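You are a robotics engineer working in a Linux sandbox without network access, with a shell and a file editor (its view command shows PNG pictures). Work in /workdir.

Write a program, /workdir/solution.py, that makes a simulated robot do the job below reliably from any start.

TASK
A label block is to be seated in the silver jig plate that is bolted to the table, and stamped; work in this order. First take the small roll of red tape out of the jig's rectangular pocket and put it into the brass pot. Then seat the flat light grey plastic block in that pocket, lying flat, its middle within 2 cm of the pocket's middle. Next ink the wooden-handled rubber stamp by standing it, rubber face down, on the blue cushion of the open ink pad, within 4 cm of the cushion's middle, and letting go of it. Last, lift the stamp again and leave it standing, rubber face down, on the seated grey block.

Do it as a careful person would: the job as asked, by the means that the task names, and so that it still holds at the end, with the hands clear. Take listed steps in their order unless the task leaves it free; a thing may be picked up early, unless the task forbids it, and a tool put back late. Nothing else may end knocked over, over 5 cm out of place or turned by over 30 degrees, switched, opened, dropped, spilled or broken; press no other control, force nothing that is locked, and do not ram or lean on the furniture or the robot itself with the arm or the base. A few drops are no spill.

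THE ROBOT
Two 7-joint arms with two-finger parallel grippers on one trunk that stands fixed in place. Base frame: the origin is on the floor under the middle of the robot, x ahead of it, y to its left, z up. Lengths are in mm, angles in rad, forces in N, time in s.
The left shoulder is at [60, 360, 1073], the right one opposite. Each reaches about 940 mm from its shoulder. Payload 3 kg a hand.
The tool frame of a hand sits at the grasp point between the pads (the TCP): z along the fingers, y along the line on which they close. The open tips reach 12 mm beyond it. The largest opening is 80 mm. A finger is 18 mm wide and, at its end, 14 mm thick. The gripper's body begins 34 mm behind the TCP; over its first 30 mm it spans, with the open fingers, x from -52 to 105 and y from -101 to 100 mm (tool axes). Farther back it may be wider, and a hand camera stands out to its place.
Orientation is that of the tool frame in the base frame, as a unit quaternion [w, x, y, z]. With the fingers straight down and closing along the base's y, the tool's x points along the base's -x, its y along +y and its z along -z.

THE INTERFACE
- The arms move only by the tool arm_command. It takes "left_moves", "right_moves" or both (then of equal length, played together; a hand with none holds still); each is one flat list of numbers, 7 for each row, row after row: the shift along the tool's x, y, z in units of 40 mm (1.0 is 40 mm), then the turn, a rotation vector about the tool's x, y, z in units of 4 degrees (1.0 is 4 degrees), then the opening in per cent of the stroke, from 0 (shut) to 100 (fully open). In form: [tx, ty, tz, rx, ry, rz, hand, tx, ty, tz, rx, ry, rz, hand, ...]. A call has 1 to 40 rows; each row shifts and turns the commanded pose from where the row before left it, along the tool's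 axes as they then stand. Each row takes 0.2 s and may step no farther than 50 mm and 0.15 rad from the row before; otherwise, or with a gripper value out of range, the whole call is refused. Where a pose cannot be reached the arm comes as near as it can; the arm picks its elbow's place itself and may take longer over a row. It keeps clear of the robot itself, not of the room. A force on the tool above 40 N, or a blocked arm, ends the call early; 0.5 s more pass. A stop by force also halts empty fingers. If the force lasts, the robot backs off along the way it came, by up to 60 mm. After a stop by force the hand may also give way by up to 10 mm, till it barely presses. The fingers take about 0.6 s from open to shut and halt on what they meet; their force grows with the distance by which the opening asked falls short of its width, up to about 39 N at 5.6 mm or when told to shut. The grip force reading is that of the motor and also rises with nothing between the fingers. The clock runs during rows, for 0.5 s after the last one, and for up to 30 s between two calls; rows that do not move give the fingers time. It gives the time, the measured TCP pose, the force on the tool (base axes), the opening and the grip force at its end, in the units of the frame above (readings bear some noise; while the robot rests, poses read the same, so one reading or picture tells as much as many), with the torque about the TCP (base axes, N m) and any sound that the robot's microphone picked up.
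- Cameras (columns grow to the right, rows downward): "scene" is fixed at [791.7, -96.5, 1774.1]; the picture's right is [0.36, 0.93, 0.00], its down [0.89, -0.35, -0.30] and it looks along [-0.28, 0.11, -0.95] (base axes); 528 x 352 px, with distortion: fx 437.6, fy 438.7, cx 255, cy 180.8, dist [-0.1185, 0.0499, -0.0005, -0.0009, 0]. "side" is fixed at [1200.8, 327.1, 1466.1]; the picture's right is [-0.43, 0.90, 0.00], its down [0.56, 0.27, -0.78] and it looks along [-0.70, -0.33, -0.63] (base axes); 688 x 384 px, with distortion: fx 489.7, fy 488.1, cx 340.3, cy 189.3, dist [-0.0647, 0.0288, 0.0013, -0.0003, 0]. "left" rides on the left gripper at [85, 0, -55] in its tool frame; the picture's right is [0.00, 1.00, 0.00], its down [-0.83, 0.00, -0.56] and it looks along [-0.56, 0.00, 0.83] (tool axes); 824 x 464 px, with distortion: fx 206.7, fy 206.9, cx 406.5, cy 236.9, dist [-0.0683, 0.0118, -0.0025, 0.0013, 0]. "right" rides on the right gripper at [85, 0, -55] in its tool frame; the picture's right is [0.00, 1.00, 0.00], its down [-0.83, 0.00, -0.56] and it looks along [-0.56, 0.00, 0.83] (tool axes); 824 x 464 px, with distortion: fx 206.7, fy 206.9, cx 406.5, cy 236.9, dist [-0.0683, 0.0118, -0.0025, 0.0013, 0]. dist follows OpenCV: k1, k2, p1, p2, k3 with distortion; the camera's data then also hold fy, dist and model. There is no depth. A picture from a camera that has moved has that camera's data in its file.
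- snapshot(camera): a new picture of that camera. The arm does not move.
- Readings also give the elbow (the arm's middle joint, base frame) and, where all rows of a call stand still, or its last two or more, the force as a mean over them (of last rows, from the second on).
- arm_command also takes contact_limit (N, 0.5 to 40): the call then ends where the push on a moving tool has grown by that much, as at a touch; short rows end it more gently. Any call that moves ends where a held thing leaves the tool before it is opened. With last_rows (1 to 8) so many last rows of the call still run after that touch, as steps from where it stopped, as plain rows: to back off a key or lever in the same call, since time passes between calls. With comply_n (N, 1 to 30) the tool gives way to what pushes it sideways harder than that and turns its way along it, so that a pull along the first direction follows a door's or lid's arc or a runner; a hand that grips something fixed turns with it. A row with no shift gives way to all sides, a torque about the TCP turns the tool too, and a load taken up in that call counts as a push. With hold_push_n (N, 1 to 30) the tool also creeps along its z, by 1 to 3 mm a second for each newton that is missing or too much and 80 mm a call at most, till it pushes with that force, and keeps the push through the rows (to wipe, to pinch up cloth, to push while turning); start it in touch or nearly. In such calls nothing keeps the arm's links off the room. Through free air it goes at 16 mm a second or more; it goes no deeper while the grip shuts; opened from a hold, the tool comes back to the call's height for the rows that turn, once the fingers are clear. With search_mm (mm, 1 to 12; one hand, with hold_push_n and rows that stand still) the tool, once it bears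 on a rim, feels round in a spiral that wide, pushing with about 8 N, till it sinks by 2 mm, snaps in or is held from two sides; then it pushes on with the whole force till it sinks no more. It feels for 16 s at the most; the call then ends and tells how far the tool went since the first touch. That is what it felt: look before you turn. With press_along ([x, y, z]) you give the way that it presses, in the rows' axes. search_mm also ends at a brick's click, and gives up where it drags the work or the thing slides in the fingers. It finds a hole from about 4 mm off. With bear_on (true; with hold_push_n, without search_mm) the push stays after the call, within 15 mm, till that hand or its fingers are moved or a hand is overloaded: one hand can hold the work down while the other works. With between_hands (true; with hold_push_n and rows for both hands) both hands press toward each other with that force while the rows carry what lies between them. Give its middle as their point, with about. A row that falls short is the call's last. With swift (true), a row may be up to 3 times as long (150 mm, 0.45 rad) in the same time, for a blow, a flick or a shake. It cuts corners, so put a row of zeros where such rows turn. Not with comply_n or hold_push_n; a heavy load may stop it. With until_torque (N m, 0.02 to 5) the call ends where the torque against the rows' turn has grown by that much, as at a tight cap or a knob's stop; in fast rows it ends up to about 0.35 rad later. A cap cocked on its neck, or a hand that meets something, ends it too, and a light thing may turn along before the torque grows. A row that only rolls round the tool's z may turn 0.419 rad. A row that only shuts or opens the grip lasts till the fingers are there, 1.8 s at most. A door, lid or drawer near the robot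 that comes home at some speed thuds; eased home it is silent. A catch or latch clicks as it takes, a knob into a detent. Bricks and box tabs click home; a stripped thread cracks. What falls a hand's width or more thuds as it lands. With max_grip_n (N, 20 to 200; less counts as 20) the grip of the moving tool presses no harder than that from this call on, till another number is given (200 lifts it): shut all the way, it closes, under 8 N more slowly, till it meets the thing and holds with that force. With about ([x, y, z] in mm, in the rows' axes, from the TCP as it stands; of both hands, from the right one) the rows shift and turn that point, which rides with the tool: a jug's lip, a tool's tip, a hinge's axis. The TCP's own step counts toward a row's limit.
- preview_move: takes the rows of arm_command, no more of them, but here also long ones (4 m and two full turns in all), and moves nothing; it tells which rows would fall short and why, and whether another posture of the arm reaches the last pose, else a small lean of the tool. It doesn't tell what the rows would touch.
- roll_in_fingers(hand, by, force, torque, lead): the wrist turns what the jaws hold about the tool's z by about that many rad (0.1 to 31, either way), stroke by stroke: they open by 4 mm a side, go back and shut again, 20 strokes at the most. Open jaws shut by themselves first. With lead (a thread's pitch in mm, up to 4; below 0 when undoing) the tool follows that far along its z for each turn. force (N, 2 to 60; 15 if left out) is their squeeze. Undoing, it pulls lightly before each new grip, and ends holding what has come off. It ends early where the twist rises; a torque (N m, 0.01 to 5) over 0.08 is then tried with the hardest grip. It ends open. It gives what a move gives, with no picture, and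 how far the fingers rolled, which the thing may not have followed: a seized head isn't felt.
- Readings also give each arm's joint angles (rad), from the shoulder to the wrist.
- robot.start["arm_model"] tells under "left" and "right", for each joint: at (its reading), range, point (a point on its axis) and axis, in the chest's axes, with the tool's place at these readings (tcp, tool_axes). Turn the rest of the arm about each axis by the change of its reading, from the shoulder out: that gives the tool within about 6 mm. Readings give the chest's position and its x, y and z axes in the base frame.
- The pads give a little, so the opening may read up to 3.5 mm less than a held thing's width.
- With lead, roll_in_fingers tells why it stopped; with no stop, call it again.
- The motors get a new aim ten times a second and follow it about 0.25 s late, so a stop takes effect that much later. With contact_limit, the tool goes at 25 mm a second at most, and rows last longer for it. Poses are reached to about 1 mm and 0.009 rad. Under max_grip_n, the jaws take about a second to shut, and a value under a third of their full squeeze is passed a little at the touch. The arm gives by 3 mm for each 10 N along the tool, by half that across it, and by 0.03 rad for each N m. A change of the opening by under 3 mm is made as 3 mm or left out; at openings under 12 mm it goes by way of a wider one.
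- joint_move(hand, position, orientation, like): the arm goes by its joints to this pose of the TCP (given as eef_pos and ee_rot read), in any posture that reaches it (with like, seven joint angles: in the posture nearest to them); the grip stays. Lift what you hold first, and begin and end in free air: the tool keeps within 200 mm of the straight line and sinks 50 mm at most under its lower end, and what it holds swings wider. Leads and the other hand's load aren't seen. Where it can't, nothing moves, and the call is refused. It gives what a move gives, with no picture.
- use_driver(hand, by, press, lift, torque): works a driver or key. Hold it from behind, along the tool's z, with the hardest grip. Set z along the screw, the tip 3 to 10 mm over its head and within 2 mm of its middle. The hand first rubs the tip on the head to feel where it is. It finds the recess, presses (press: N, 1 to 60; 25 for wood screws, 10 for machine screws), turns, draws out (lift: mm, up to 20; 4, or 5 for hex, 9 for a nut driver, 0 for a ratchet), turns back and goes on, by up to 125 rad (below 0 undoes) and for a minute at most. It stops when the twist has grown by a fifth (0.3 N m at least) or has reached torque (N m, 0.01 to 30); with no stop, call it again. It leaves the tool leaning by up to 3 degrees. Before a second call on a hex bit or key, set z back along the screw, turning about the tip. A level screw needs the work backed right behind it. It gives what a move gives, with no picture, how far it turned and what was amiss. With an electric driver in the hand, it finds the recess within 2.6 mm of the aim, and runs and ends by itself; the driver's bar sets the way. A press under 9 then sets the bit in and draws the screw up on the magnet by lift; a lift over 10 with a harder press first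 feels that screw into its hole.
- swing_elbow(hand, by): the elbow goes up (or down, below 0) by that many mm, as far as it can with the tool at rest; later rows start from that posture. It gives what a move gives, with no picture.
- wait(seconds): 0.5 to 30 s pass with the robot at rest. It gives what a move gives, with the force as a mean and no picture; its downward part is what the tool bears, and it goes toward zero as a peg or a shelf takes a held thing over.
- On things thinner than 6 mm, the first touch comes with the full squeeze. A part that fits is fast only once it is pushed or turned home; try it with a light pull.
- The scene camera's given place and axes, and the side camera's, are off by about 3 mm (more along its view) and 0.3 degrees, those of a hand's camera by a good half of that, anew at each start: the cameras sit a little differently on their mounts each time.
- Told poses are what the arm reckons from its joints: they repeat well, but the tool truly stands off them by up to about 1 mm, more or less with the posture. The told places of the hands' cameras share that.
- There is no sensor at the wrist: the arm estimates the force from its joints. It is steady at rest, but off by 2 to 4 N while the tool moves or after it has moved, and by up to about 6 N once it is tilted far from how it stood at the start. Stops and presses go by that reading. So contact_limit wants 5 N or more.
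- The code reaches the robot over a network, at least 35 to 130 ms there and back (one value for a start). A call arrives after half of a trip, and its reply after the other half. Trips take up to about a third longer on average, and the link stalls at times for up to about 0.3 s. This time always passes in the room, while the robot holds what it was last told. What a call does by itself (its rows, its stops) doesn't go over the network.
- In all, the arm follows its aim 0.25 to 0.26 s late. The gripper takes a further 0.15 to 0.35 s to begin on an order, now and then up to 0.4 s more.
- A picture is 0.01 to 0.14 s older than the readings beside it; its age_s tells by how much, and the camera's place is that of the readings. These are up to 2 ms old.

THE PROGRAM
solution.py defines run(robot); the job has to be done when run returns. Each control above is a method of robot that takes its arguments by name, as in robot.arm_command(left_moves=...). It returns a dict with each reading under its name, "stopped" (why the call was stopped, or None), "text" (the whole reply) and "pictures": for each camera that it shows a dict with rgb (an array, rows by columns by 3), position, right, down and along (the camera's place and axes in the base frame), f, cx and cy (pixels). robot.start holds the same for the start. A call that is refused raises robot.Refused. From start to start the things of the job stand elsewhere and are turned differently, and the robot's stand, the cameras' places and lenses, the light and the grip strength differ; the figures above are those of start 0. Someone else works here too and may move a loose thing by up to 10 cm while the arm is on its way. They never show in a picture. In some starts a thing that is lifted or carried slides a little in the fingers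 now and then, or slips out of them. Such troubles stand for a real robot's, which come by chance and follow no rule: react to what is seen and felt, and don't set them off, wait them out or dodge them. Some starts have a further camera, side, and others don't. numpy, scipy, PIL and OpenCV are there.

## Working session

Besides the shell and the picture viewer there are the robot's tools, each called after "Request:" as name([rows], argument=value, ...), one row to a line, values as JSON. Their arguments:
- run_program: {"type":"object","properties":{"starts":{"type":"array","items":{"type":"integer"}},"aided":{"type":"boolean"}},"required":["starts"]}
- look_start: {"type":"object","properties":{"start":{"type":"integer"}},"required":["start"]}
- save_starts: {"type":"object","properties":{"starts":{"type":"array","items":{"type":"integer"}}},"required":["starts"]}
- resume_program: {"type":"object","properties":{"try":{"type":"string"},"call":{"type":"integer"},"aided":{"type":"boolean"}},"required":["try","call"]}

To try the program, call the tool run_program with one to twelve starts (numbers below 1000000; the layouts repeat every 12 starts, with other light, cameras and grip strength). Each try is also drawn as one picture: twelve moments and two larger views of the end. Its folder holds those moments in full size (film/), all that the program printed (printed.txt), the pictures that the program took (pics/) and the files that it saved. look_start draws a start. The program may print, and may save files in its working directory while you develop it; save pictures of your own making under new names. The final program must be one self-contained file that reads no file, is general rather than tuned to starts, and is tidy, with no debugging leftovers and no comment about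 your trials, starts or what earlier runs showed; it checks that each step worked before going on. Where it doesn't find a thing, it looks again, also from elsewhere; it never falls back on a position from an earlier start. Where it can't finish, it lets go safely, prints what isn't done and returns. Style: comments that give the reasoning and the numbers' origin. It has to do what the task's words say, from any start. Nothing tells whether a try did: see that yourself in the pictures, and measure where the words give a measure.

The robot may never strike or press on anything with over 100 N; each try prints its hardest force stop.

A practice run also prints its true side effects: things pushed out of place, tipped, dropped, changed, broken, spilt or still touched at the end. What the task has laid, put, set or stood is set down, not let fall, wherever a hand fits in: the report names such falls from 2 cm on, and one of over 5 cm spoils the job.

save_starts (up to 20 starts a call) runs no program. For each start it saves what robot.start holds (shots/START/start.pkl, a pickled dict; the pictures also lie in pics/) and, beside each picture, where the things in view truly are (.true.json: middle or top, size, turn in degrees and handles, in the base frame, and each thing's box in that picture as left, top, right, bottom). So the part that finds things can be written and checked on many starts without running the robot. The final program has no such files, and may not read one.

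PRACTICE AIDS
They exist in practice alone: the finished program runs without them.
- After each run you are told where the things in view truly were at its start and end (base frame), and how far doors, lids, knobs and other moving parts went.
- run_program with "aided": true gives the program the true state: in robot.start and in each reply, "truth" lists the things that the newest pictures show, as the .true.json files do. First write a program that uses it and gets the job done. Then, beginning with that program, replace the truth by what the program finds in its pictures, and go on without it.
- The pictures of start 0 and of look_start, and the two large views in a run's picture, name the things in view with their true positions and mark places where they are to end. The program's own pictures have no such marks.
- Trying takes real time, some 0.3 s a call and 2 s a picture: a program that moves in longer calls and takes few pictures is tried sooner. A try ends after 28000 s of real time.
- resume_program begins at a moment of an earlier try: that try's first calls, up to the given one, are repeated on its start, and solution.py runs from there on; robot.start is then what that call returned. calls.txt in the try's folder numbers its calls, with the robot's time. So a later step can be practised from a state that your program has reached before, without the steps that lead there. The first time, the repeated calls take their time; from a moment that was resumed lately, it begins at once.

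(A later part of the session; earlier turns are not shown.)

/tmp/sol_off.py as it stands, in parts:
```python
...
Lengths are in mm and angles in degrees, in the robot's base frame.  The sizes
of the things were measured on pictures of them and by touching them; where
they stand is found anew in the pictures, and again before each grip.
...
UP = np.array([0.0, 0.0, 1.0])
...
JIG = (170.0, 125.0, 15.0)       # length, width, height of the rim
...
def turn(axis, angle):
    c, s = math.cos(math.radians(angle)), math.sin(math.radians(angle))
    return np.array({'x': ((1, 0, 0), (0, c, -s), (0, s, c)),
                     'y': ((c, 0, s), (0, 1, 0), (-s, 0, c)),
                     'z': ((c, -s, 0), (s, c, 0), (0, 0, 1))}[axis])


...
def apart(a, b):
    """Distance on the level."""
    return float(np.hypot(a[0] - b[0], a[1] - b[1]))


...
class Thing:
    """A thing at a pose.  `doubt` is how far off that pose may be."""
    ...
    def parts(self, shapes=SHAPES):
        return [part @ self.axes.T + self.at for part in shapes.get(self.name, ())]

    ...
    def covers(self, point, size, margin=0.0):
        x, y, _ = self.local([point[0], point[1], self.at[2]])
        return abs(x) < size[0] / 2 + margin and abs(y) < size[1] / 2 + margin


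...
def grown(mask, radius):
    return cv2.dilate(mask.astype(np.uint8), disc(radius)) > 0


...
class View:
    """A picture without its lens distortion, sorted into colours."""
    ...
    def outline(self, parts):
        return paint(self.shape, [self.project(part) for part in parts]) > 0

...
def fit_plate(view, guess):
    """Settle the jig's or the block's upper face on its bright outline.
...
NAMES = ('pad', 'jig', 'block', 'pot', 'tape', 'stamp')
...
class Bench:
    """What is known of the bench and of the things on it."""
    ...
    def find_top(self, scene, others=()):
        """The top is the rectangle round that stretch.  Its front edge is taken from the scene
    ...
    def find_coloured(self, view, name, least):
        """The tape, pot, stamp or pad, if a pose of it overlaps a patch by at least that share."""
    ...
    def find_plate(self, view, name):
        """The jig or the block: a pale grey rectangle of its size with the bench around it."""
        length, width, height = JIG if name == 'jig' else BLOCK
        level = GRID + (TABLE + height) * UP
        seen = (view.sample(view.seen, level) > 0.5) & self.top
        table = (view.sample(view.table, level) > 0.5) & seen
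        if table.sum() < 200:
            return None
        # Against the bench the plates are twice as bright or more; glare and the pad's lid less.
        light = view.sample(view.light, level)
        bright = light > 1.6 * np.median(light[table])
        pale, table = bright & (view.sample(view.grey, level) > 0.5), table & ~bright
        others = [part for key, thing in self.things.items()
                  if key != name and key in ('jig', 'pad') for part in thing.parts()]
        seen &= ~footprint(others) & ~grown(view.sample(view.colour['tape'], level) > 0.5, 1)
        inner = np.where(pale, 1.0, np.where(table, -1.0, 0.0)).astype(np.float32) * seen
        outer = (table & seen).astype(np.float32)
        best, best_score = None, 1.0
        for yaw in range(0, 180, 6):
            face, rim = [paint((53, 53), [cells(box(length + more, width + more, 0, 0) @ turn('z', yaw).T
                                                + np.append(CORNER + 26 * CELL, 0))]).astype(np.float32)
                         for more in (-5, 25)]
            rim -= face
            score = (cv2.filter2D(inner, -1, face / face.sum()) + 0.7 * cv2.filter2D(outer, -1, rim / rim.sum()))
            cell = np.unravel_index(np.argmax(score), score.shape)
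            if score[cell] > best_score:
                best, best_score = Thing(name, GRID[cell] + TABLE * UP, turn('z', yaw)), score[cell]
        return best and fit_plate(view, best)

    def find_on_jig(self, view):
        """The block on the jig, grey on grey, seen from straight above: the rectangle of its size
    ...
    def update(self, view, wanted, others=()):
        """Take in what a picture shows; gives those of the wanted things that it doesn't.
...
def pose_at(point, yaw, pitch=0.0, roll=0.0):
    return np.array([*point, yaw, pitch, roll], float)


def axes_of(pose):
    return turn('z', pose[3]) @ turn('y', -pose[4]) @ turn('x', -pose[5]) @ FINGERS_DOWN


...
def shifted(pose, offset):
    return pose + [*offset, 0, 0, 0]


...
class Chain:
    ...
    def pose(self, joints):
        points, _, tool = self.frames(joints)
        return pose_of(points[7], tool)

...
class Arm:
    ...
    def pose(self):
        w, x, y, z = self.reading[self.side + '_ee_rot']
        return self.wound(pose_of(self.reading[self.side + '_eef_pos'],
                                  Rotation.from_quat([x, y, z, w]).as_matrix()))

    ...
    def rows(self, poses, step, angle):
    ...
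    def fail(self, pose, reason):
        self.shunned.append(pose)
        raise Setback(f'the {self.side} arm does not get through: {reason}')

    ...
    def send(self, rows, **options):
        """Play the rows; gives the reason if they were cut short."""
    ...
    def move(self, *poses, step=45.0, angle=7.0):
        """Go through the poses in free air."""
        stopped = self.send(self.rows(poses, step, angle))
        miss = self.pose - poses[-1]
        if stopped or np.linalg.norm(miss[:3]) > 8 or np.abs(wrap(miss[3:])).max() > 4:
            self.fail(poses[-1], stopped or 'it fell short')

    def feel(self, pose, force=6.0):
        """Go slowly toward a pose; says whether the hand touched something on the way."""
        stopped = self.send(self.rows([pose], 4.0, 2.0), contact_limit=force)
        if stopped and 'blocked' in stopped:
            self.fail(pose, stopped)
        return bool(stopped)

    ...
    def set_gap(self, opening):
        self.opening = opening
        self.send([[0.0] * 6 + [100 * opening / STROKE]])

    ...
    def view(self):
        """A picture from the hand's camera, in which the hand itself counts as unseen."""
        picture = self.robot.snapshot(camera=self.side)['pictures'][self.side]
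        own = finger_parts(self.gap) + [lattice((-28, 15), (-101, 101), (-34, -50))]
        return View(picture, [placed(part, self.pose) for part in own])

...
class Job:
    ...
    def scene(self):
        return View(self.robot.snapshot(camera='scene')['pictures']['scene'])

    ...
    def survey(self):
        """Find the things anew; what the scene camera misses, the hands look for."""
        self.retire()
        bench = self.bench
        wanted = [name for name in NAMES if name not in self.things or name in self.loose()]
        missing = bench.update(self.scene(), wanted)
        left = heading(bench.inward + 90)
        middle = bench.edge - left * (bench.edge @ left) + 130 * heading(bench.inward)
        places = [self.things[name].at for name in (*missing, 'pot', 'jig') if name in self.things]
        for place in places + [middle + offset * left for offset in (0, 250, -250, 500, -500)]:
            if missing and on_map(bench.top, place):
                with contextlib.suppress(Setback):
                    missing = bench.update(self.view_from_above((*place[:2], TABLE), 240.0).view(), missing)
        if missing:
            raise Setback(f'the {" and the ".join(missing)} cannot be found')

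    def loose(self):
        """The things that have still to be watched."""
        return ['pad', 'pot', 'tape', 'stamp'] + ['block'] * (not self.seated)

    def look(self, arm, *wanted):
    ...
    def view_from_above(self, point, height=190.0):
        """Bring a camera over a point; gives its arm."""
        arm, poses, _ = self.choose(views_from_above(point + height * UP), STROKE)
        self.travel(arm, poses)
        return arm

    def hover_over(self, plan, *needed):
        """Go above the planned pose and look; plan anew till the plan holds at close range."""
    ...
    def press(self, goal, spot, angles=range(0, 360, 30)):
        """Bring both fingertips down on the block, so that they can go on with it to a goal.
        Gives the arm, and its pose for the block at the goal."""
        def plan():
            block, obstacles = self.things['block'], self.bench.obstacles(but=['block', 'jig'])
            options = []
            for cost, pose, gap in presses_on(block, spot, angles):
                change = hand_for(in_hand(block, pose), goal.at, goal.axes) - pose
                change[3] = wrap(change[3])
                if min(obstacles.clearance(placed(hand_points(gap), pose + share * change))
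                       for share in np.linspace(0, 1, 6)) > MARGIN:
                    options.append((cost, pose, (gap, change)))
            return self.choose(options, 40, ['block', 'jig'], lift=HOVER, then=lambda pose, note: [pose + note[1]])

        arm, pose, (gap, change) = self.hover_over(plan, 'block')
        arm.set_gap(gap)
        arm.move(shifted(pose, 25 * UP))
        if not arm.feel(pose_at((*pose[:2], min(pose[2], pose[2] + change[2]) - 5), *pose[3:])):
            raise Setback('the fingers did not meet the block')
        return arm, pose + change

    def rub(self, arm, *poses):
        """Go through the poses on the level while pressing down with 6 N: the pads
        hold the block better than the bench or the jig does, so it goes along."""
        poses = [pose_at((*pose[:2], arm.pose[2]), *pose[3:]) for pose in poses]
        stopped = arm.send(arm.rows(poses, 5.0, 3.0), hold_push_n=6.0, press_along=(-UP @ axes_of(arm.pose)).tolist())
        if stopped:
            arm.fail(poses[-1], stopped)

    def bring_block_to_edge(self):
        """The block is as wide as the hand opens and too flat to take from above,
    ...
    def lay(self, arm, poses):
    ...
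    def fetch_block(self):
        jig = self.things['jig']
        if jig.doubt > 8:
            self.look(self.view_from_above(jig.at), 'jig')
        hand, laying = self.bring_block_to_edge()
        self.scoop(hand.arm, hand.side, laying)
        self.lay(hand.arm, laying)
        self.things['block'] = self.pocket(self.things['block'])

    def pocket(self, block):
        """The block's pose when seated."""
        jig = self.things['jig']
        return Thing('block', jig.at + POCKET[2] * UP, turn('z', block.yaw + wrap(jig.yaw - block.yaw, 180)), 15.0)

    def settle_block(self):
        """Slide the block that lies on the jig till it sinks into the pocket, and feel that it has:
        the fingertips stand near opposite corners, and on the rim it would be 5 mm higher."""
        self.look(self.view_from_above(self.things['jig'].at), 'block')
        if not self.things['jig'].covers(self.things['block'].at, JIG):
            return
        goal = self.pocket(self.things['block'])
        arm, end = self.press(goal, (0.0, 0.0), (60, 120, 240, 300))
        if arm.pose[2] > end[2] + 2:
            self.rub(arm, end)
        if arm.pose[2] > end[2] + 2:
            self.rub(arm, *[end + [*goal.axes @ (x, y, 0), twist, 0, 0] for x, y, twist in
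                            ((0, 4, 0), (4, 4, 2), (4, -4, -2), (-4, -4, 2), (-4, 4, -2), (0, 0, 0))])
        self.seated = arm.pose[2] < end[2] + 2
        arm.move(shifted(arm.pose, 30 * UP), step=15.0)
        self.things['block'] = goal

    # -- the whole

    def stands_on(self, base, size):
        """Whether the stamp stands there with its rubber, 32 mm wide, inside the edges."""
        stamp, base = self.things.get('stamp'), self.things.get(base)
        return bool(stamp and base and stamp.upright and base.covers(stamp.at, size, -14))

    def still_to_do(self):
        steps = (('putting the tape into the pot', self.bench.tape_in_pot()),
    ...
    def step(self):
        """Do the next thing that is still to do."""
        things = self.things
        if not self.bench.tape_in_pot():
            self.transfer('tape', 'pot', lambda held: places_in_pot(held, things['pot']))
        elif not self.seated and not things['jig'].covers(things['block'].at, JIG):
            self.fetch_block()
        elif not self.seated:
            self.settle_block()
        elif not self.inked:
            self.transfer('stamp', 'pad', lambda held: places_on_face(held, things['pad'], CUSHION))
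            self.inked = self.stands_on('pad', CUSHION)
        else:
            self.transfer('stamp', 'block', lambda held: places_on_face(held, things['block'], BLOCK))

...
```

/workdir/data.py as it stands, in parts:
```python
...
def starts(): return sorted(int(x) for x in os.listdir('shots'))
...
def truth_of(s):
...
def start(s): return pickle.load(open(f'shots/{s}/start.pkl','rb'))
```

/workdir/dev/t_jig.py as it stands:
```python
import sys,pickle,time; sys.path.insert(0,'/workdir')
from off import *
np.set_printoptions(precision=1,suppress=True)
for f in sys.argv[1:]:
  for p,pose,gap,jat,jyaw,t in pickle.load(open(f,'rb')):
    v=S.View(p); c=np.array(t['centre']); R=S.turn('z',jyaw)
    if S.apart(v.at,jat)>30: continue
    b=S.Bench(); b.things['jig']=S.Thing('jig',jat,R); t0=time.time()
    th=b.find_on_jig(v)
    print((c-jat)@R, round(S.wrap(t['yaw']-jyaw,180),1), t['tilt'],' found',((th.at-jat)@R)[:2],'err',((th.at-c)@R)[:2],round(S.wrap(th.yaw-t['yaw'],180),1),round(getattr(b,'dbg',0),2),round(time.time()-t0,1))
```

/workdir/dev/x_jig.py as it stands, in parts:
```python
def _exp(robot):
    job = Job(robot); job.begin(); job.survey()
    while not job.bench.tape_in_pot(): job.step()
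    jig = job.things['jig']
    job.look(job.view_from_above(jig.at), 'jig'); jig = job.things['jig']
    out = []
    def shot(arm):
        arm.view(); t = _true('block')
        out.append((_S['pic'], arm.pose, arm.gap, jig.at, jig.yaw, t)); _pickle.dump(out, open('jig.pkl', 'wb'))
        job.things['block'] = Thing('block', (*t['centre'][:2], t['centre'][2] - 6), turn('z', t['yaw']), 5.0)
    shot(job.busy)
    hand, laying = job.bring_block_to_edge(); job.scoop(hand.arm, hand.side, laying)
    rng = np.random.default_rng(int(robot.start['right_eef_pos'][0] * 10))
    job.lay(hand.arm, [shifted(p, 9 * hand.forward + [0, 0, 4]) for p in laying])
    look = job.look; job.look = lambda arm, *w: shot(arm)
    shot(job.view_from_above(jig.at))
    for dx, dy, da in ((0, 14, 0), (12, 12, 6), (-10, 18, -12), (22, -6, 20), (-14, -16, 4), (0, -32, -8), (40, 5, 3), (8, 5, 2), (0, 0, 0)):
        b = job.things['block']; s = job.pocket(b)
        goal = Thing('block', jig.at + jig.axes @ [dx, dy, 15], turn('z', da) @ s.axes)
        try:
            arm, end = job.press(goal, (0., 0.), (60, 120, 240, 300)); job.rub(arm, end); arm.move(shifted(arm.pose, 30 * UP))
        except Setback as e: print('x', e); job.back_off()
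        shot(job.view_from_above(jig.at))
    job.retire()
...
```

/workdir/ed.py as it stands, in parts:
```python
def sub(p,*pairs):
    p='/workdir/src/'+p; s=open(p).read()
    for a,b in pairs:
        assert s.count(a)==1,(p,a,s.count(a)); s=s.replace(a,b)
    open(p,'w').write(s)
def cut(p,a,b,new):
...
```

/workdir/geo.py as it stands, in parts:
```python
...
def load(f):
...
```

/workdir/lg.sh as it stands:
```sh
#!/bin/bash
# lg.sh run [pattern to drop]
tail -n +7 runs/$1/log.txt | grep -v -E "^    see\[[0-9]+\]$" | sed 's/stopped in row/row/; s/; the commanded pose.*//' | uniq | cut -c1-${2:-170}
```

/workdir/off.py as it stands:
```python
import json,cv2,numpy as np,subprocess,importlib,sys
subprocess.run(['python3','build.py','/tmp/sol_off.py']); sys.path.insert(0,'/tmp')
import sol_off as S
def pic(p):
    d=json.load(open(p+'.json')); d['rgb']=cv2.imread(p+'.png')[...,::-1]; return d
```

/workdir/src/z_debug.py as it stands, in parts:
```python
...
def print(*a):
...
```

```bash
cd /workdir; python3 - <<'E'
from ed import *
sub('f_job.py',
("""        wanted = [name for name in NAMES if name not in self.things or name in self.loose()]
        missing = bench.update(self.scene(), wanted)
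""","""        # The jig is bolted down, and on the jig the block can't be told from afar.
        settled = ['jig'] + ['block'] * self.block_on_jig()
        missing = bench.update(self.scene(), [name for name in NAMES if name not in self.things or name not in settled],
                               ['block'])
        self.seated &= self.block_on_jig()
"""),
("""    def loose(self):
        \"\"\"The things that have still to be watched.\"\"\"
        return ['pad', 'pot', 'tape', 'stamp'] + ['block'] * (not self.seated)
""","""    def block_on_jig(self):
        jig, block = self.things.get('jig'), self.things.get('block')
        return bool(jig and block and jig.covers(block.at, JIG))
"""),
("""        arm, pose, (gap, change) = self.hover_over(plan, 'block')
        arm.set_gap(gap)
        arm.move(shifted(pose, 25 * UP))
        if not arm.feel(pose_at((*pose[:2], min(pose[2], pose[2] + change[2]) - 5), *pose[3:])):
            raise""","""        arm, pose, (gap, change) = self.hover_over(plan, *['block'] * (not self.block_on_jig()))
        arm.set_gap(gap)
        arm.move(shifted(pose, 25 * UP))
        if not arm.feel(pose_at((*pose[:2], min(pose[2], pose[2] + change[2]) - 5), *pose[3:])):
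            del self.things['block']
            raise"""),
("""        hold the block better than the bench or the jig does, so it goes along.\"\"\"
        poses = [pose_at((*pose[:2], arm.pose[2]), *pose[3:]) for pose in poses]
        stopped = arm.send(arm.rows(poses, 5.0, 3.0), hold_push_n=6.0, press_along=(-UP @ axes_of(arm.pose)).tolist())
        if stopped:
            arm.fail(poses[-1], stopped)
""","""        hold the block better than the bench or the jig does, so it goes along.
        A stop by force only cuts this short, since the block is checked afterwards.\"\"\"
        poses = [pose_at((*pose[:2], arm.pose[2]), *pose[3:]) for pose in poses]
        stopped = arm.send(arm.rows(poses, 5.0, 3.0), hold_push_n=6.0, press_along=(-UP @ axes_of(arm.pose)).tolist())
        if stopped and 'blocked' in stopped:
            arm.fail(poses[-1], stopped)
"""),
("""        self.lay(hand.arm, laying)
        self.things['block'] = self.pocket(self.things['block'])
""","""        try:
            self.lay(hand.arm, laying)
        finally:
            if not hand.arm.held:  # laid or slipped: it counts as on the jig till it is seen or felt not to be
                self.things['block'] = self.pocket(self.things['block'])
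"""),
("""        elif not self.seated and not things['jig'].covers(things['block'].at, JIG):""","""        elif not self.block_on_jig():"""),
)
cut('f_job.py','    def settle_block(self):','    # -- the whole','''    def settle_block(self):
        """Slide the block that lies on the jig till it sinks into the pocket, and feel that it has:
        the fingertips stand near opposite corners, and with an edge on the rim one is 4 mm higher."""
        block = self.things['block'] = self.bench.find_on_jig(self.view_from_above(self.things['jig'].at).view())
        goal = self.pocket(block)
        arm, end = self.press(goal, (0.0, 0.0), (60, 120, 240, 300))
        # Sunk, and seen to be in place: the pocket leaves it 2 mm each way, and the picture errs by 3.
        self.seated = abs(arm.pose[2] - end[2]) < 2 and apart(block.at, goal.at) < 7
        if not self.seated:
            self.rub(arm, end)
            if arm.pose[2] > end[2] + 2:
                self.rub(arm, *[end + [*goal.axes @ (x, y, 0), twist, 0, 0] for x, y, twist in
                                ((0, 4, 0), (4, 4, 2), (4, -4, -2), (-4, -4, 2), (-4, 4, -2), (0, 0, 0))])
        arm.move(shifted(arm.pose, 30 * UP), step=15.0)
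        self.things['block'] = goal

''')
E
cat > dev/t_absent.py <<'E'
import sys,time; sys.path.insert(0,'/workdir')
from off import *; import data
src=open('/tmp/sol_off.py').read().replace("best, best_score = None, 1.0","best, best_score = None, 0.0").replace("return best and fit_plate(view, best)","self.sc = best_score; return best")
exec(src,S.__dict__)
for n in data.starts()[:60]:
    st=data.start(n); T=data.truth_of(n); v=S.View(st['pictures']['scene']); b=S.Bench(); b.find_top(v)
    b.things['jig']=S.Thing('jig',(*T['jig'][:2],780),S.turn('z',T['jig'][3])); p=b.find_coloured(v,'pad',.65)
    if p: b.things['pad']=p
    b.find_plate(v,'block'); s1=b.sc
    m=S.grown(v.outline(S.Thing('block',(*T['block'][:2],780),S.turn('z',T['block'][3])).parts()),5)
    v.table[m]=True; v.light[m]=np.median(v.light[v.table]); th=b.find_plate(v,'block')
    print(n,round(s1,2),round(b.sc,2),th.at[:2],end=' | ')
E
python3 dev/t_absent.py
sed -i 's/for dx, dy, da in .*/for dx, dy, da in ((0, 14, 0), (12, 10, 6), (-12, -10, -10), (16, 0, 0), (0, 0, 0)):/; s/shifted(p, 9 \* hand.forward + \[0, 0, 4\])/shifted(p, rng.uniform(-7, 7) * hand.forward * 0 + off)/; s/    job.lay(hand.arm, \[/    off = np.array([*rng.uniform(-7, 7, 2), 3]); job.lay(hand.arm, [/' dev/x_jig.py; python3 build.py solution.py src/z_debug.py dev/x_jig.py
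```

```text
0 1.54 0.74 [875. 475.] | 1 1.42 0.99 [1100.   20.] | 2 1.52 0.71 [860. 460.] | 3 1.53 1.22 [710. 620.] | 4 1.6 0.95 [1180.   80.] | 5 1.4 0.89 [ 755. -755.] | 6 1.48 0.85 [835. 570.] | 7 1.44 1.12 [675. 480.] | 8 1.55 0.78 [625. 340.] | 9 1.34 0.67 [565.  -5.] | 10 1.38 0.89 [885. 440.] | 11 1.48 1.04 [1170.  -15.] | 12 1.59 0.87 [1125.   35.] | 13 1.4 0.99 [1110. -125.] | 14 1.56 1.09 [585. 580.] | 15 1.59 0.75 [825. 510.] | 16 1.6 0.55 [1135.  -75.] | 17 1.29 0.78 [ 855. -315.] | 18 1.32 0.7 [815. 575.] | 19 1.36 0.82 [905. 390.] | 20 1.53 0.94 [1120.  -10.] | 21 1.43 0.97 [1130.  -10.] | 22 1.58 0.87 [885. 525.] | 23 1.43 0.96 [640. 475.] | 24 1.54 1.06 [1120.   30.] | 25 1.42 1.02 [1120.  -10.] | 26 1.53 1.13 [1110.  -45.] | 27 1.61 1.12 [705. 335.] | 28 1.61 1.01 [1190.   45.] | 29 1.39 0.92 [ 765. -765.] | 30 1.49 0.97 [755. 625.] | 31 1.45 0.58 [895. 365.] | 32 1.48 0.84 [955. 225.] | 33 1.43 0.73 [1090. -135.] | 34 1.47 0.73 [875. 435.] | 35 1.51 0.77 [1005.  230.] | 36 1.55 1.03 [1120.   55.] | 37 1.28 0.44 [635. 245.] | 38 1.57 1.19 [625. 590.] | 39 1.58 1.12 [595. 315.] | 1040 1.45 1.02 [1110.   15.] | 1041 1.44 0.51 [710. 140.] | 1042 1.47 0.62 [880. 260.] | 1043 1.4 0.74 [935. 530.] | 1044 1.56 0.7 [875. 565.] | 1045 1.38 0.64 [1075. -125.] | 1046 1.61 0.94 [1125.  -55.] | 1047 1.64 0.73 [505. 490.] | 1048 1.6 0.96 [1155.   65.] | 1049 1.35 0.86 [ 645. -825.] | 1050 1.49 1.15 [1055.  -75.] | 1051 1.38 0.57 [905. 375.] | 77777 1.4 1.04 [ 750. -765.] | 88888 1.61 1.01 [1160.   60.] | 99999 1.3 0.83 [810. 435.] | 123456 1.59 0.77 [735. 465.] | 234567 1.62 1.1 [650. 310.] | 345678 1.46 1.04 [1070.   30.] | 456789 1.44 1.06 [1125.  -15.] | 567893 1.35 0.57 [ 145. -620.] | 
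```

Request:
run_program(starts=[0,7,9,10], aided=true)

```text
start 0: the program ran to its end; ended at 220 s after 165 calls; force stops 2, the hardest at 40 N; side effects: none; picture: runs/020_start0/film.png
truly, at the start (base frame, mm): insulating tape middle [656.0, -194.0, 799.0], turned 28.0 degrees; brass oil pot middle [682.0, 135.0, 820.0], turned 138.0 degrees; plastic test coupon middle [630.0, -14.0, 786.0], turned -90.0 degrees; pocket of the coupon jig top [660.0, -200.0, 790.0], turned -90.0 degrees; rubber stamp middle [802.0, 83.0, 819.0], turned -7.0 degrees; ink pad top [635.0, 288.0, 794.0], turned 38.0 degrees; green start button middle [590.0, -585.0, 873.0], slid to -0.0 (shut 0.0, open 5.0); ink pad middle [612.0, 317.0, 788.0], turned 38.0 degrees; speed dial middle [720.0, -620.0, 874.0], turned to 90.0 degrees (shut 0.0, open 270.0); red stop button middle [590.0, -650.0, 873.0], slid to -0.0 (shut 0.0, open 5.0); spindle plug middle [680.0, -484.0, 700.0], turned 180.0 degrees
truly, at the end (base frame, mm): insulating tape middle [684.0, 131.0, 814.0], turned 29.0 degrees; brass oil pot middle [682.0, 131.0, 820.0], turned 139.0 degrees; plastic test coupon middle [660.0, -201.0, 796.0], turned -90.0 degrees; pocket of the coupon jig top [660.0, -200.0, 790.0], turned -90.0 degrees; rubber stamp middle [802.0, 83.0, 819.0], turned -7.0 degrees; ink pad top [635.0, 288.0, 794.0], turned 38.0 degrees; red stop button middle [590.0, -650.0, 873.0], slid to -0.0 (shut 0.0, open 5.0); green start button middle [590.0, -585.0, 873.0], slid to -0.0 (shut 0.0, open 5.0); vacuum valve lever middle [595.0, -778.0, 889.0], turned to 0.0 degrees (shut 0.0, open 90.0)
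truly, parts that move: green start button slides from 0 (shut) to 5 (open) mm: -0 at the start, -0 to -0 on the way, -0 at the end; speed dial turns from 0 (shut) to 270 (open) degrees: 90 at the start, 90 to 90 on the way, 90 at the end; red stop button slides from 0 (shut) to 5 (open) mm: -0 at the start, -0 to -0 on the way, -0 at the end; vacuum valve lever turns from 0 (shut) to 90 (open) degrees: 0 at the start, 0 to 0 on the way, 0 at the end
END t 219.9 calls 165 cpu 24

start 7: the program ran to its end; ended at 128 s after 72 calls; force stops 0; side effects: none; picture: runs/020_start7/film.png
truly, at the start (base frame, mm): insulating tape middle [708.0, -319.0, 799.0], turned 152.0 degrees; brass oil pot middle [778.0, 60.0, 820.0], turned 51.0 degrees; plastic test coupon middle [639.0, -114.0, 786.0], turned -90.0 degrees; pocket of the coupon jig top [710.0, -300.0, 790.0], turned -90.0 degrees; rubber stamp middle [737.0, -61.0, 819.0], turned -109.0 degrees; ink pad top [709.0, 192.0, 794.0], turned -20.0 degrees; ink pad middle [721.0, 226.0, 788.0], turned -20.0 degrees; spindle tool middle [949.0, 273.0, 849.0], turned 43.0 degrees
truly, at the end (base frame, mm): insulating tape middle [773.0, 53.0, 814.0], turned -120.0 degrees; brass oil pot middle [774.0, 54.0, 820.0], turned 48.0 degrees; plastic test coupon middle [615.0, -56.0, 786.0], turned -90.0 degrees; pocket of the coupon jig top [710.0, -300.0, 790.0], turned -90.0 degrees; rubber stamp middle [737.0, -61.0, 819.0], turned -109.0 degrees; ink pad top [709.0, 192.0, 794.0], turned -20.0 degrees; ink pad middle [721.0, 226.0, 788.0], turned -20.0 degrees
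truly, parts that move: green start button slides from 0 (shut) to 5 (open) mm: -0 at the start, -0 to -0 on the way, -0 at the end; red stop button slides from 0 (shut) to 5 (open) mm: -0 at the start, -0 to -0 on the way, -0 at the end; speed dial turns from 0 (shut) to 270 (open) degrees: 90 at the start, 90 to 90 on the way, 90 at the end
Traceback (most recent call last):
  File "solution.py", line 1778, in run
    try: _run(_Robot(robot))
         ~~~~^^^^^^^^^^^^^^^
  File "solution.
END t 127.7 calls 72 cpu 20

start 9: the program ran to its end; ended at 246 s after 169 calls; force stops 0; side effects: none; picture: runs/020_start9/film.png
truly, at the start (base frame, mm): insulating tape middle [670.0, -281.0, 799.0], turned -108.0 degrees; brass oil pot middle [715.0, 131.0, 820.0], turned -9.0 degrees; plastic test coupon middle [597.0, 117.0, 786.0], turned -90.0 degrees; pocket of the coupon jig top [660.0, -250.0, 790.0], turned -90.0 degrees; rubber stamp middle [742.0, -82.0, 819.0], turned 131.0 degrees; ink pad top [662.0, 274.0, 794.0], turned -57.0 degrees; ink pad middle [692.0, 294.0, 788.0], turned -57.0 degrees; spindle tool middle [899.0, 323.0, 849.0], turned 43.0 degrees
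truly, at the end (base frame, mm): insulating tape middle [727.0, 137.0, 814.0], turned 30.0 degrees; brass oil pot middle [724.0, 136.0, 820.0], turned -9.0 degrees; plastic test coupon middle [658.0, -242.0, 799.0], turned -90.0 degrees; pocket of the coupon jig top [660.0, -250.0, 790.0], turned -90.0 degrees; rubber stamp middle [742.0, -82.0, 819.0], turned 131.0 degrees; ink pad top [662.0, 274.0, 794.0], turned -57.0 degrees; green start button middle [590.0, -635.0, 873.0], slid to -0.0 (shut 0.0, open 5.0); red stop button middle [590.0, -700.0, 873.0], slid to -0.0 (shut 0.0, open 5.0); vacuum valve lever middle [595.0, -828.0, 889.0], turned to 0.0 degrees (shut 0.0, open 90.0)
truly, parts that move: green start button slides from 0 (shut) to 5 (open) mm: -0 at the start, -0 to -0 on the way, -0 at the end; red stop button slides from 0 (shut) to 5 (open) mm: -0 at the start, -0 to -0 on the way, -0 at the end; vacuum valve lever turns from 0 (shut) to 90 (open) degrees: 0 at the start, 0 to 0 on the way, 0 at the end; speed dial turns from 0 (shut) to 270 (open) degrees: 90 at the start, 90 to 90 on the way, 90 at the end
END t 246.4 calls 169 cpu 25

start 10: the program ran to its end; ended at 71 s after 40 calls; force stops 0; side effects: none; picture: runs/020_start10/film.png
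truly, at the start (base frame, mm): insulating tape middle [660.0, -231.0, 799.0], turned -90.0 degrees; brass oil pot middle [634.0, 80.0, 820.0], turned -131.0 degrees; plastic test coupon middle [612.0, -76.0, 786.0], turned -90.0 degrees; pocket of the coupon jig top [660.0, -250.0, 790.0], turned -90.0 degrees; rubber stamp middle [871.0, 18.0, 819.0], turned -155.0 degrees; ink pad top [661.0, 350.0, 794.0], turned -159.0 degrees; ink pad middle [674.0, 316.0, 788.0], turned -159.0 degrees; spindle tool middle [899.0, 323.0, 849.0], turned 43.0 degrees; green start button middle [590.0, -635.0, 873.0], slid to -0.0 (shut 0.0, open 5.0)
truly, at the end (base frame, mm): insulating tape middle [804.0, -26.0, 789.0], turned -46.0 degrees; brass oil pot middle [634.0, 80.0, 820.0], turned -131.0 degrees; plastic test coupon middle [612.0, -76.0, 786.0], turned -90.0 degrees; pocket of the coupon jig top [660.0, -250.0, 790.0], turned -90.0 degrees; rubber stamp middle [871.0, 18.0, 819.0], turned -155.0 degrees; ink pad top [661.0, 350.0, 794.0], turned -159.0 degrees; spindle tool middle [899.0, 323.0, 849.0], turned 43.0 degrees; ink pad middle [674.0, 316.0, 788.0], turned -159.0 degrees; dirty white rag middle [1108.0, -55.0, 800.0], its own corners [[1078.0, 107.0, 808.0], [1168.0, -17.0, 780.0], [1016.0, -146.0, 781.0], [1201.0, -79.0, 782.0]], 33% lying open; spindle cord middle [791.0, -317.0, 607.0]
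truly, parts that move: green start button slides from 0 (shut) to 5 (open) mm: -0 at the start, -0 to -0 on the way, -0 at the end; red stop button slides from 0 (shut) to 5 (open) mm: -0 at the start, -0 to -0 on the way, -0 at the end; vacuum valve lever turns from 0 (shut) to 90 (open) degrees: 0 at the start, 0 to 0 on the way, 0 at the end; speed dial turns from 0 (shut) to 270 (open) degrees: 90 at the start, 90 to 90 on the way, 90 at the end
ne 1747, in g
    return f(self, *a, **k)
  File "solution.py", line 1399, in transfer
    self.set_down(arm, way, target)
    ~~~~~~~~~~~~~^^^^^^^^^^
END t 70.6 calls 40 cpu 11
```

```bash
cd /workdir; for s in 7 10; do echo == $s; ./lg.sh 020_start$s | tail -42; done; for s in 0 9; do echo == $s; ./lg.sh 020_start$s | head -64; done; python3 dev/t_jig.py runs/020_start0/jig.pkl runs/020_start9/jig.pkl
```

```text
== 7
    see[30] | tape e[0.4 2.6] ±5 LYING
  > pick [31] t=58 left [ 677.4   33.6  837.  -119.6    0.     0. ]
  > set_down [35] t=66 left
      true tape [770.  55. 906.] yaw -119 tilt 90  [38]
    hold tape  err [4.8 8.8 0.4] tilt 90 true 90
    see[38] | pot e[-0.9 -0.7] ±7
    touch [40] short by [0.  0.8 6. ]
      true tape [773.  53. 814.] yaw -120 tilt 90  [43]
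      true pot [774.  54. 820.] yaw 48 tilt 0  [43]
    see[43] | tape e[4.1 6.3] ±6 LYING
    see[48] | jig e[ 0.6 -0.7] -0.1d ±6
    see[52] | block e[-0.2 -0.5] -0.2d ±6
  > press [52] t=96 [614.2 -54.5 780. ] 89.8
    see[55] | block e[0.3 0.9] -0.6d ±5
    touch [59] short by [0.1 0.2 5.3]
    rubbed dz 0.0
      true block [615. -56. 786.] yaw -90 tilt 0  [64]
    see[64] MISSING ['block']
    see[65] | block e[152.8 114. ] -22.6d ±13
    see[68] | block e[0.3 3.1] 0.4d ±8
    see[71] | block e[-1.   1.9] 0.6d ±6
  > scoop [71] t=124 right -1
Traceback (most recent call last):
  File "solution.py", line 1778, in run
    try: _run(_Robot(robot))
         ~~~~^^^^^^^^^^^^^^^
  File "solution.py", line 1795, in _exp
    hand, laying = job.bring_block_to_edge(); job.scoop(hand.arm, hand.side, laying)
                                              ~~~~~~~~~^^^^^^^^^^^^^^^^^^^^^^^^^^^^^
  File "solution.py", line 1747, in g
    return f(self, *a, **k)
  File "solution.py", line 1560, in scoop
    self.travel(arm, taking + laying)
    ~~~~~~~~~~~^^^^^^^^^^^^^^^^^^^^^^
  File "solution.py", line 1229, in travel
    arm.fail(poses[0], 'no posture leads there')
    ~~~~~~~~^^^^^^^^^^^^^^^^^^^^^^^^^^^^^^^^^^^^
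  File "solution.py", line 891, in fail
    raise Setback(f'the {self.side} arm does not get through: {reason}')
<run_path>.Setback: the right arm does not get through: no posture leads there

END t 127.7 calls 72 cpu 20
== 10
  > transfer [9] t=11 tape pot
    see[12] | tape e[-0.5 -3. ] ±5
      hop right off 1
    see[17] | tape e[ 1.  -0.3] ±5
  > pick [18] t=37 right [ 663.9 -232.   811.5  165.    30.     0. ]
  > set_down [22] t=44 right
      true tape [775. -51. 836.] yaw -91 tilt 90  [25]
    hold tape moved [ 0.4 -0.   2. ] 0.1d err [ 2.9  0.1 -0.2] tilt 90 true 90
    touch [27] short by [0.6 0.1 5.2]
      true tape [773. -50. 810.] yaw -90 tilt 90  [30]
    see[30] | tape e[2.6 0.7] ±5 LYING
  > transfer [30] t=55 tape pot
    see[33] | tape e[ 1.2 -1.8] ±5 LYING
  > pick [34] t=62 right [774.1 -58.5 836.1  89.6  15.    0. ]
  > set_down [38] t=69 right
      STOP 40 row 5 (right hand): the held thing left the tool
ne 1747, in g
    return f(self, *a, **k)
  File "solution.py", line 1399, in transfer
    self.set_down(arm, way, target)
    ~~~~~~~~~~~~~^^^^^^^^^^^^^^^^^^
  File "solution.py", line 1747, in g
    return f(self, *a, **k)
  File "solution.py", line 1423, in set_down
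    _, pose, _ = self.hover_over(plan, *needed)
                 ~~~~~~~~~~~~~~~^^^^^^^^^^^^^^^
  File "solution.py", line 1325, in hover_over
    self.travel(arm, poses)
    ~~~~~~~~~~~^^^^^^^^^^^^
  File "solution.py", line 1238, in travel
    arm.move(*path)
    ~~~~~~~~^^^^^^^
  File "solution.py", line 1765, in _m
    _move(self, *poses, **k)
    ~~~~~^^^^^^^^^^^^^^^^^^^
  File "solution.py", line 915, in move
    stopped = self.send(self.rows(poses, step, angle))
  File "solution.py", line 910, in send
    raise Setback(f'the {name} slipped out of the fingers')
<run_path>.Setback: the tape slipped out of the fingers

END t 70.6 calls 40 cpu 11
== 0
    see[8] | pad e[-0.6 -1.6] 1.5d ±12 | jig e[-2.4 -3.5] -0.1d ±11 | block e[-1.8 -3.3] -0.1d ±11 | pot e[-1.1 -2.8] ±12 | tape e[-1.8 -3.6] ±11 | stamp e[-0.9 -2.4] 0.2
  > survey [8] t=10
    see[9] | pad e[-1.5 -2.8] 1.7d ±12
  > transfer [9] t=10 tape pot
      hop right off 1
    see[14] | tape e[0.2 0.3] ±5
  > pick [15] t=26 right [ 659.1 -194.5  811.5  165.    30.     0. ]
  > set_down [19] t=33 right
      true tape [774. -24. 836.] yaw 90 tilt 90  [22]
    hold tape moved [ 3.  -0.  -1.3] -0.3d err [0.9 0.4 3. ] tilt 90 true 90
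    touch [24] short by [ 1.  -0.4  8. ]
      true tape [775. -30. 811.] yaw 89 tilt 90  [27]
    see[27] | tape e[1.5 1.1] ±5 LYING
  > transfer [27] t=43 tape pot
    see[30] | tape e[ 2.  -1.3] ±5 LYING
  > pick [31] t=50 right [776.8 -38.  836.1  88.8  15.    0. ]
  > set_down [35] t=57 right
      true tape [682. 133. 906.] yaw 46 tilt 91  [38]
    hold tape  err [-0.7 -0.8  0.9] tilt 90 true 91
    see[38] | pot e[ 2.  -1.9] ±7
      true tape [685. 134. 906.] yaw 31 tilt 91  [41]
    hold tape  err [-1.  -0.5  0.8] tilt 90 true 91
    see[41] | pot e[ 2.1 -2.1] ±6
    touch [43] short by [-0.3  0.5  6.3]
      true tape [684. 131. 814.] yaw 29 tilt 90  [46]
      true pot [682. 131. 820.] yaw 139 tilt 0  [46]
    see[46] | tape e[0.1 1.9] ±6 LYING
    see[49] | jig e[ 1.5 -1.6] -0.1d ±6
    see[53] | block e[-0.3 -2.2] -0.3d ±6
  > press [53] t=83 [563.7 -15.8 780. ] 89.7
    see[56] | block e[ 1.5 -1.9] -0.5d ±5
    touch [60] short by [0.5 0.2 5.3]
    rubbed dz 0.2
      true block [572. -15. 786.] yaw -90 tilt 0  [65]
    see[65] | block e[ 0.9 -1.4] -0.2d ±6
  > press [65] t=100 [565.  -16.3 780. ] 89.8
    see[68] | block e[ 1.9 -1.8] -0.1d ±5
    touch [72] short by [0.1 0.3 5.6]
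    rubbed dz 0.2
      true block [565. -14. 786.] yaw -90 tilt 0  [77]
    see[77] | block e[ 1.5 -1.8] -0.7d ±6
  > scoop [77] t=114 right -1
      hop right off 4
  > lay [88] t=135 right [ 651.1 -203.9  848.9   89.9    0.    45. ]
    touch [91] short by [ 0.7 -0.1  2.1]
      hop right off 1
      true block [ 662. -202.  796.] yaw -90 tilt 0  [103]
  > press [103] t=157 [ 647.5 -201.5  795. ] -90.1
    touch [110] short by [ 0.5 -0.2  5.5]
    rubbed dz -4.6
      true block [ 658. -202.  796.] yaw -90 tilt 0  [115]
  > press [115] t=170 [ 651.5 -189.5  795. ] -84.1
    touch [122] short by [-0.1 -0.2  5.1]
    rubbed dz -4.8
      true block [ 659. -200.  796.] yaw -89 tilt 0  [127]
  > press [127] t=181 [ 671.5 -213.6  795. ] -100.1
    touch [134] short by [ 0.6 -0.4  5.3]
      STOP 135 row 2 (right hand): the force on the tool passed its limit at 40 N (the readings are from after the stop)
    rubbed dz -4.3
  > press [139] t=192 [ 661.5 -185.6  795. ] -90.1
    touch [146] short by [0.5 0.2 5.5]
      STOP 147 row 3 (right hand): the force on the tool passed its limit at 40 N (the readings are from after the stop)
    rubbed dz -4.6
      true block [ 660. -198.  796.] yaw -90 tilt 0  [151]
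== 9
    see[8] | pad e[-2.5  3.4] 0.5d ±12 | jig e[-1.2  4.5] 0.3d ±12 | block e[-2.4  2.9] 0.1d ±12 | pot e[-1.2  3. ] ±11 | tape e[-1.1  3.7] ±12 | stamp e[-3.  3.] -2.1d ±
  > survey [8] t=10
  > transfer [9] t=10 tape pot
    see[12] | tape e[-6.2 -0.6] ±5
  > pick [13] t=22 right [ 660.9 -280.8  811.5  -15.    30.     0. ]
  > set_down [17] t=29 right
      true tape [625. -74. 830.] yaw 29 tilt 90  [20]
    hold tape  err [-0.1  0.2  6.8] tilt 90 true 90
    touch [22] short by [ 0.4 -0.1 12.1]
      true tape [620. -79. 811.] yaw 30 tilt 90  [25]
    see[25] | tape e[-0.4 -0.7] ±5 LYING
  > transfer [25] t=41 tape pot
    see[30] | tape e[-3.4 -1.4] ±5 LYING
  > pick [31] t=58 left [616.6 -80.4 837.   29.2   0.    0. ]
  > set_down [35] t=65 left
      true tape [717. 137. 905.] yaw 30 tilt 90  [38]
    hold tape moved [12.6  0.   0.3] 0.0d err [-14.5  -8.1   1.1] tilt 90 true 90
    see[38] | pot e[-2.4 -0.8] ±6
    touch [40] short by [ 0.4 -1.   5.6]
      true tape [727. 137. 814.] yaw 30 tilt 90  [43]
      true pot [724. 136. 820.] yaw -9 tilt 0  [43]
    see[43] | tape e[-14.4  -6.8] ±6 LYING
    see[48] | jig e[-3.1  4.2] 0.2d ±6
    see[52] | block e[ 1.4 -3.1] 0.0d ±6 | pot e[9.  0.1] ±7
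  > press [52] t=99 [563.8 113.9 780. ] 89.9
    see[55] MISSING ['block']
    see[56] | block e[ -5.3 -57.2] -3.6d ±12
    see[59] | block e[-3.5  0.6] 0.4d ±6
    see[62] | block e[-3.9 -0. ] 0.2d ±5
    touch [66] short by [0.3 0.8 5. ]
    rubbed dz -0.3
      true block [576. 144. 786.] yaw -90 tilt 0  [71]
    see[71] | block e[-3.5  3. ] 0.1d ±6
  > press [71] t=124 [559.1 147.  780. ] 90.1
    see[74] | block e[-3.2  0.4] -0.1d ±5
    touch [78] short by [-0.4 -0.5  5.2]
    rubbed dz 0.0
      true block [564. 148. 786.] yaw -90 tilt 0  [83]
    see[83] | block e[-3.5  2.4] 0.7d ±6
  > scoop [83] t=139 right -1
  > lay [92] t=156 right [ 650.7 -239.9  848.9   90.2    0.    45. ]
    touch [95] short by [-0.2  0.5 10.6]
      hop right off 3
      true block [ 672. -242.  801.] yaw -90 tilt 0  [107]
  > press [107] t=179 [ 642.9 -245.9  795. ] -89.8
    touch [114] short by [0.7 0.5 5.5]
    rubbed dz -0.8
      true block [ 658. -245.  799.] yaw -90 tilt 2  [119]
  > press [119] t=193 [ 646.9 -233.9  795. ] -83.8
    touch [126] short by [ 0.8 -0.6  6.7]
    rubbed dz 0.0
  > press [131] t=205 [ 667.  -257.8  795. ] -99.8
    touch [138] short by [0.4 0.2 6.7]
    rubbed dz -1.2
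      true block [ 662. -247.  799.] yaw -90 tilt 2  [143]
  > press [143] t=217 [ 656.9 -229.8  795. ] -89.8
    touch [150] short by [-0.4  0.1  6.6]
    rubbed dz -0.3
      true block [ 659. -230.  799.] yaw -89 tilt 3  [155]
  > press [155] t=228 [ 656.9 -245.8  795. ] -89.8
    touch [162] short by [ 0.2 -0.2  7.4]
    rubbed dz -0.6
      true block [ 658. -242.  799.] yaw -90 tilt 3  [167]
END t 246.4 calls 169 cpu 25
[187.5  31.9   6. ] 0.1 0  found [-0.  1.] err [-187.5  -30.9] -0.1 0.09 1.4
[-0.4 -0.5 16. ] 0.1 0  found [-1. -3.] err [-0.6 -2.5] -0.1 0.77 1.4
[-0.4  3.5 16. ] 0.1 0  found [0. 2.] err [ 0.4 -1.5] -0.1 0.53 1.4
[ 1.6  2.5 16. ] 1.1 0  found [2. 1.] err [ 0.4 -1.5] -1.1 0.46 1.4
[ 1.6  1.5 16. ] 0.1 0  found [ 3. -0.] err [ 1.4 -1.5] -0.1 0.49 1.4
[ 3.6  1.5 16. ] 0.1 0  found [ 3. -0.] err [-0.6 -1.5] -0.1 0.62 1.4
[ 0.6  1.5 16. ] 0.1 0  found [ 1. -1.] err [ 0.4 -2.5] -1.6 0.57 1.4
[363.1  58.5   6. ] -0.2 0  found [-2.  3.] err [-365.1  -55.5] 0.2 0.62 1.4
[  3.8 -15.1  21. ] -0.2 0  found [  3. -15.] err [-0.8  0.1] 0.2 0.43 1.4
[ 0.8 -1.1 19. ] -0.2 2  found [-0.  2.] err [-0.8  3.1] 0.2 0.5 1.4
[ 1.8 -1.1 19. ] -0.2 2  found [-0.  2.] err [-1.8  3.1] 0.2 0.54 1.4
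[-1.2 -5.1 19. ] -0.2 2  found [-2. -2.] err [-0.8  3.1] 0.2 0.53 1.4
[15.8 -2.1 19. ] 0.8 3  found [15.  2.] err [-0.8  4.1] -0.8 0.38 1.4
[ 3.8 -1.1 19. ] -0.2 3  found [2. 2.] err [-1.8  3.1] 0.2 0.52 1.4
```

```bash
cd /workdir; python3 grid.py /tmp/a.png 4 2.4 shots/0/pics/000_right.png:260,270,420,400 shots/1/pics/000_left.png:260,270,420,400 shots/2/pics/000_right.png:260,270,420,400 shots/9/pics/000_right.png:260,270,420,400 shots/9/pics/000_left.png:260,270,420,400 shots/5/pics/000_left.png:260,270,420,400 shots/17/pics/000_right.png:260,270,420,400 shots/21/pics/000_left.png:260,270,420,400 shots/0/pics/000_right.png:420,270,580,400 shots/1/pics/000_left.png:420,270,580,400 shots/2/pics/000_right.png:420,270,580,400 shots/9/pics/000_right.png:420,270,580,400; ls runs/020_start7/pics runs/020_start9/pics | grep png | tr '\n' ' '; python3 -c "
import json
for n in (0,1,2,9):
  for k in ('left','right'):
    d=json.load(open(f'shots/{n}/pics/000_{k}.json')); print({a:b for a,b in d.items() if a in('f','fy','cx','cy','dist')})"
```

```text
000_left.png 000_right.png 000_scene.png 000_side.png 001_scene.png 007_scene.png 008_right.png 009_left.png 010_scene.png 014_right.png 024_right.png 030_right.png 037_left.png 047_left.png 053_left.png 060_right.png 061_right.png 064_right.png 068_right.png 079_right.png 080_scene.png 083_right.png 087_right.png 000_left.png 000_right.png 000_scene.png 000_side.png 001_scene.png 007_scene.png 008_right.png 009_left.png 010_scene.png 014_right.png 024_right.png 030_right.png 037_left.png 047_left.png 053_left.png 060_right.png 061_right.png 065_right.png 069_right.png 070_scene.png 073_right.png 077_right.png 087_right.png 091_right.png 101_right.png 130_right.png 133_right.png 143_right.png 146_right.png 156_right.png 159_right.png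 169_right.png 172_right.png 182_right.png 185_right.png 195_right.png {'f': 206.7, 'cx': 406.5, 'cy': 236.9, 'fy': 206.9, 'dist': [-0.0683, 0.0118, -0.0025, 0.0013, 0]}
{'f': 206.7, 'cx': 406.5, 'cy': 236.9, 'fy': 206.9, 'dist': [-0.0683, 0.0118, -0.0025, 0.0013, 0]}
{'f': 206.7, 'cx': 406.5, 'cy': 236.9, 'fy': 206.9, 'dist': [-0.0683, 0.0118, -0.0025, 0.0013, 0]}
{'f': 206.7, 'cx': 406.5, 'cy': 236.9, 'fy': 206.9, 'dist': [-0.0683, 0.0118, -0.0025, 0.0013, 0]}
{'f': 206.7, 'cx': 406.5, 'cy': 236.9, 'fy': 206.9, 'dist': [-0.0683, 0.0118, -0.0025, 0.0013, 0]}
{'f': 206.7, 'cx': 406.5, 'cy': 236.9, 'fy': 206.9, 'dist': [-0.0683, 0.0118, -0.0025, 0.0013, 0]}
{'f': 206.7, 'cx': 406.5, 'cy': 236.9, 'fy': 206.9, 'dist': [-0.0683, 0.0118, -0.0025, 0.0013, 0]}
{'f': 206.7, 'cx': 406.5, 'cy': 236.9, 'fy': 206.9, 'dist': [-0.0683, 0.0118, -0.0025, 0.0013, 0]}
```

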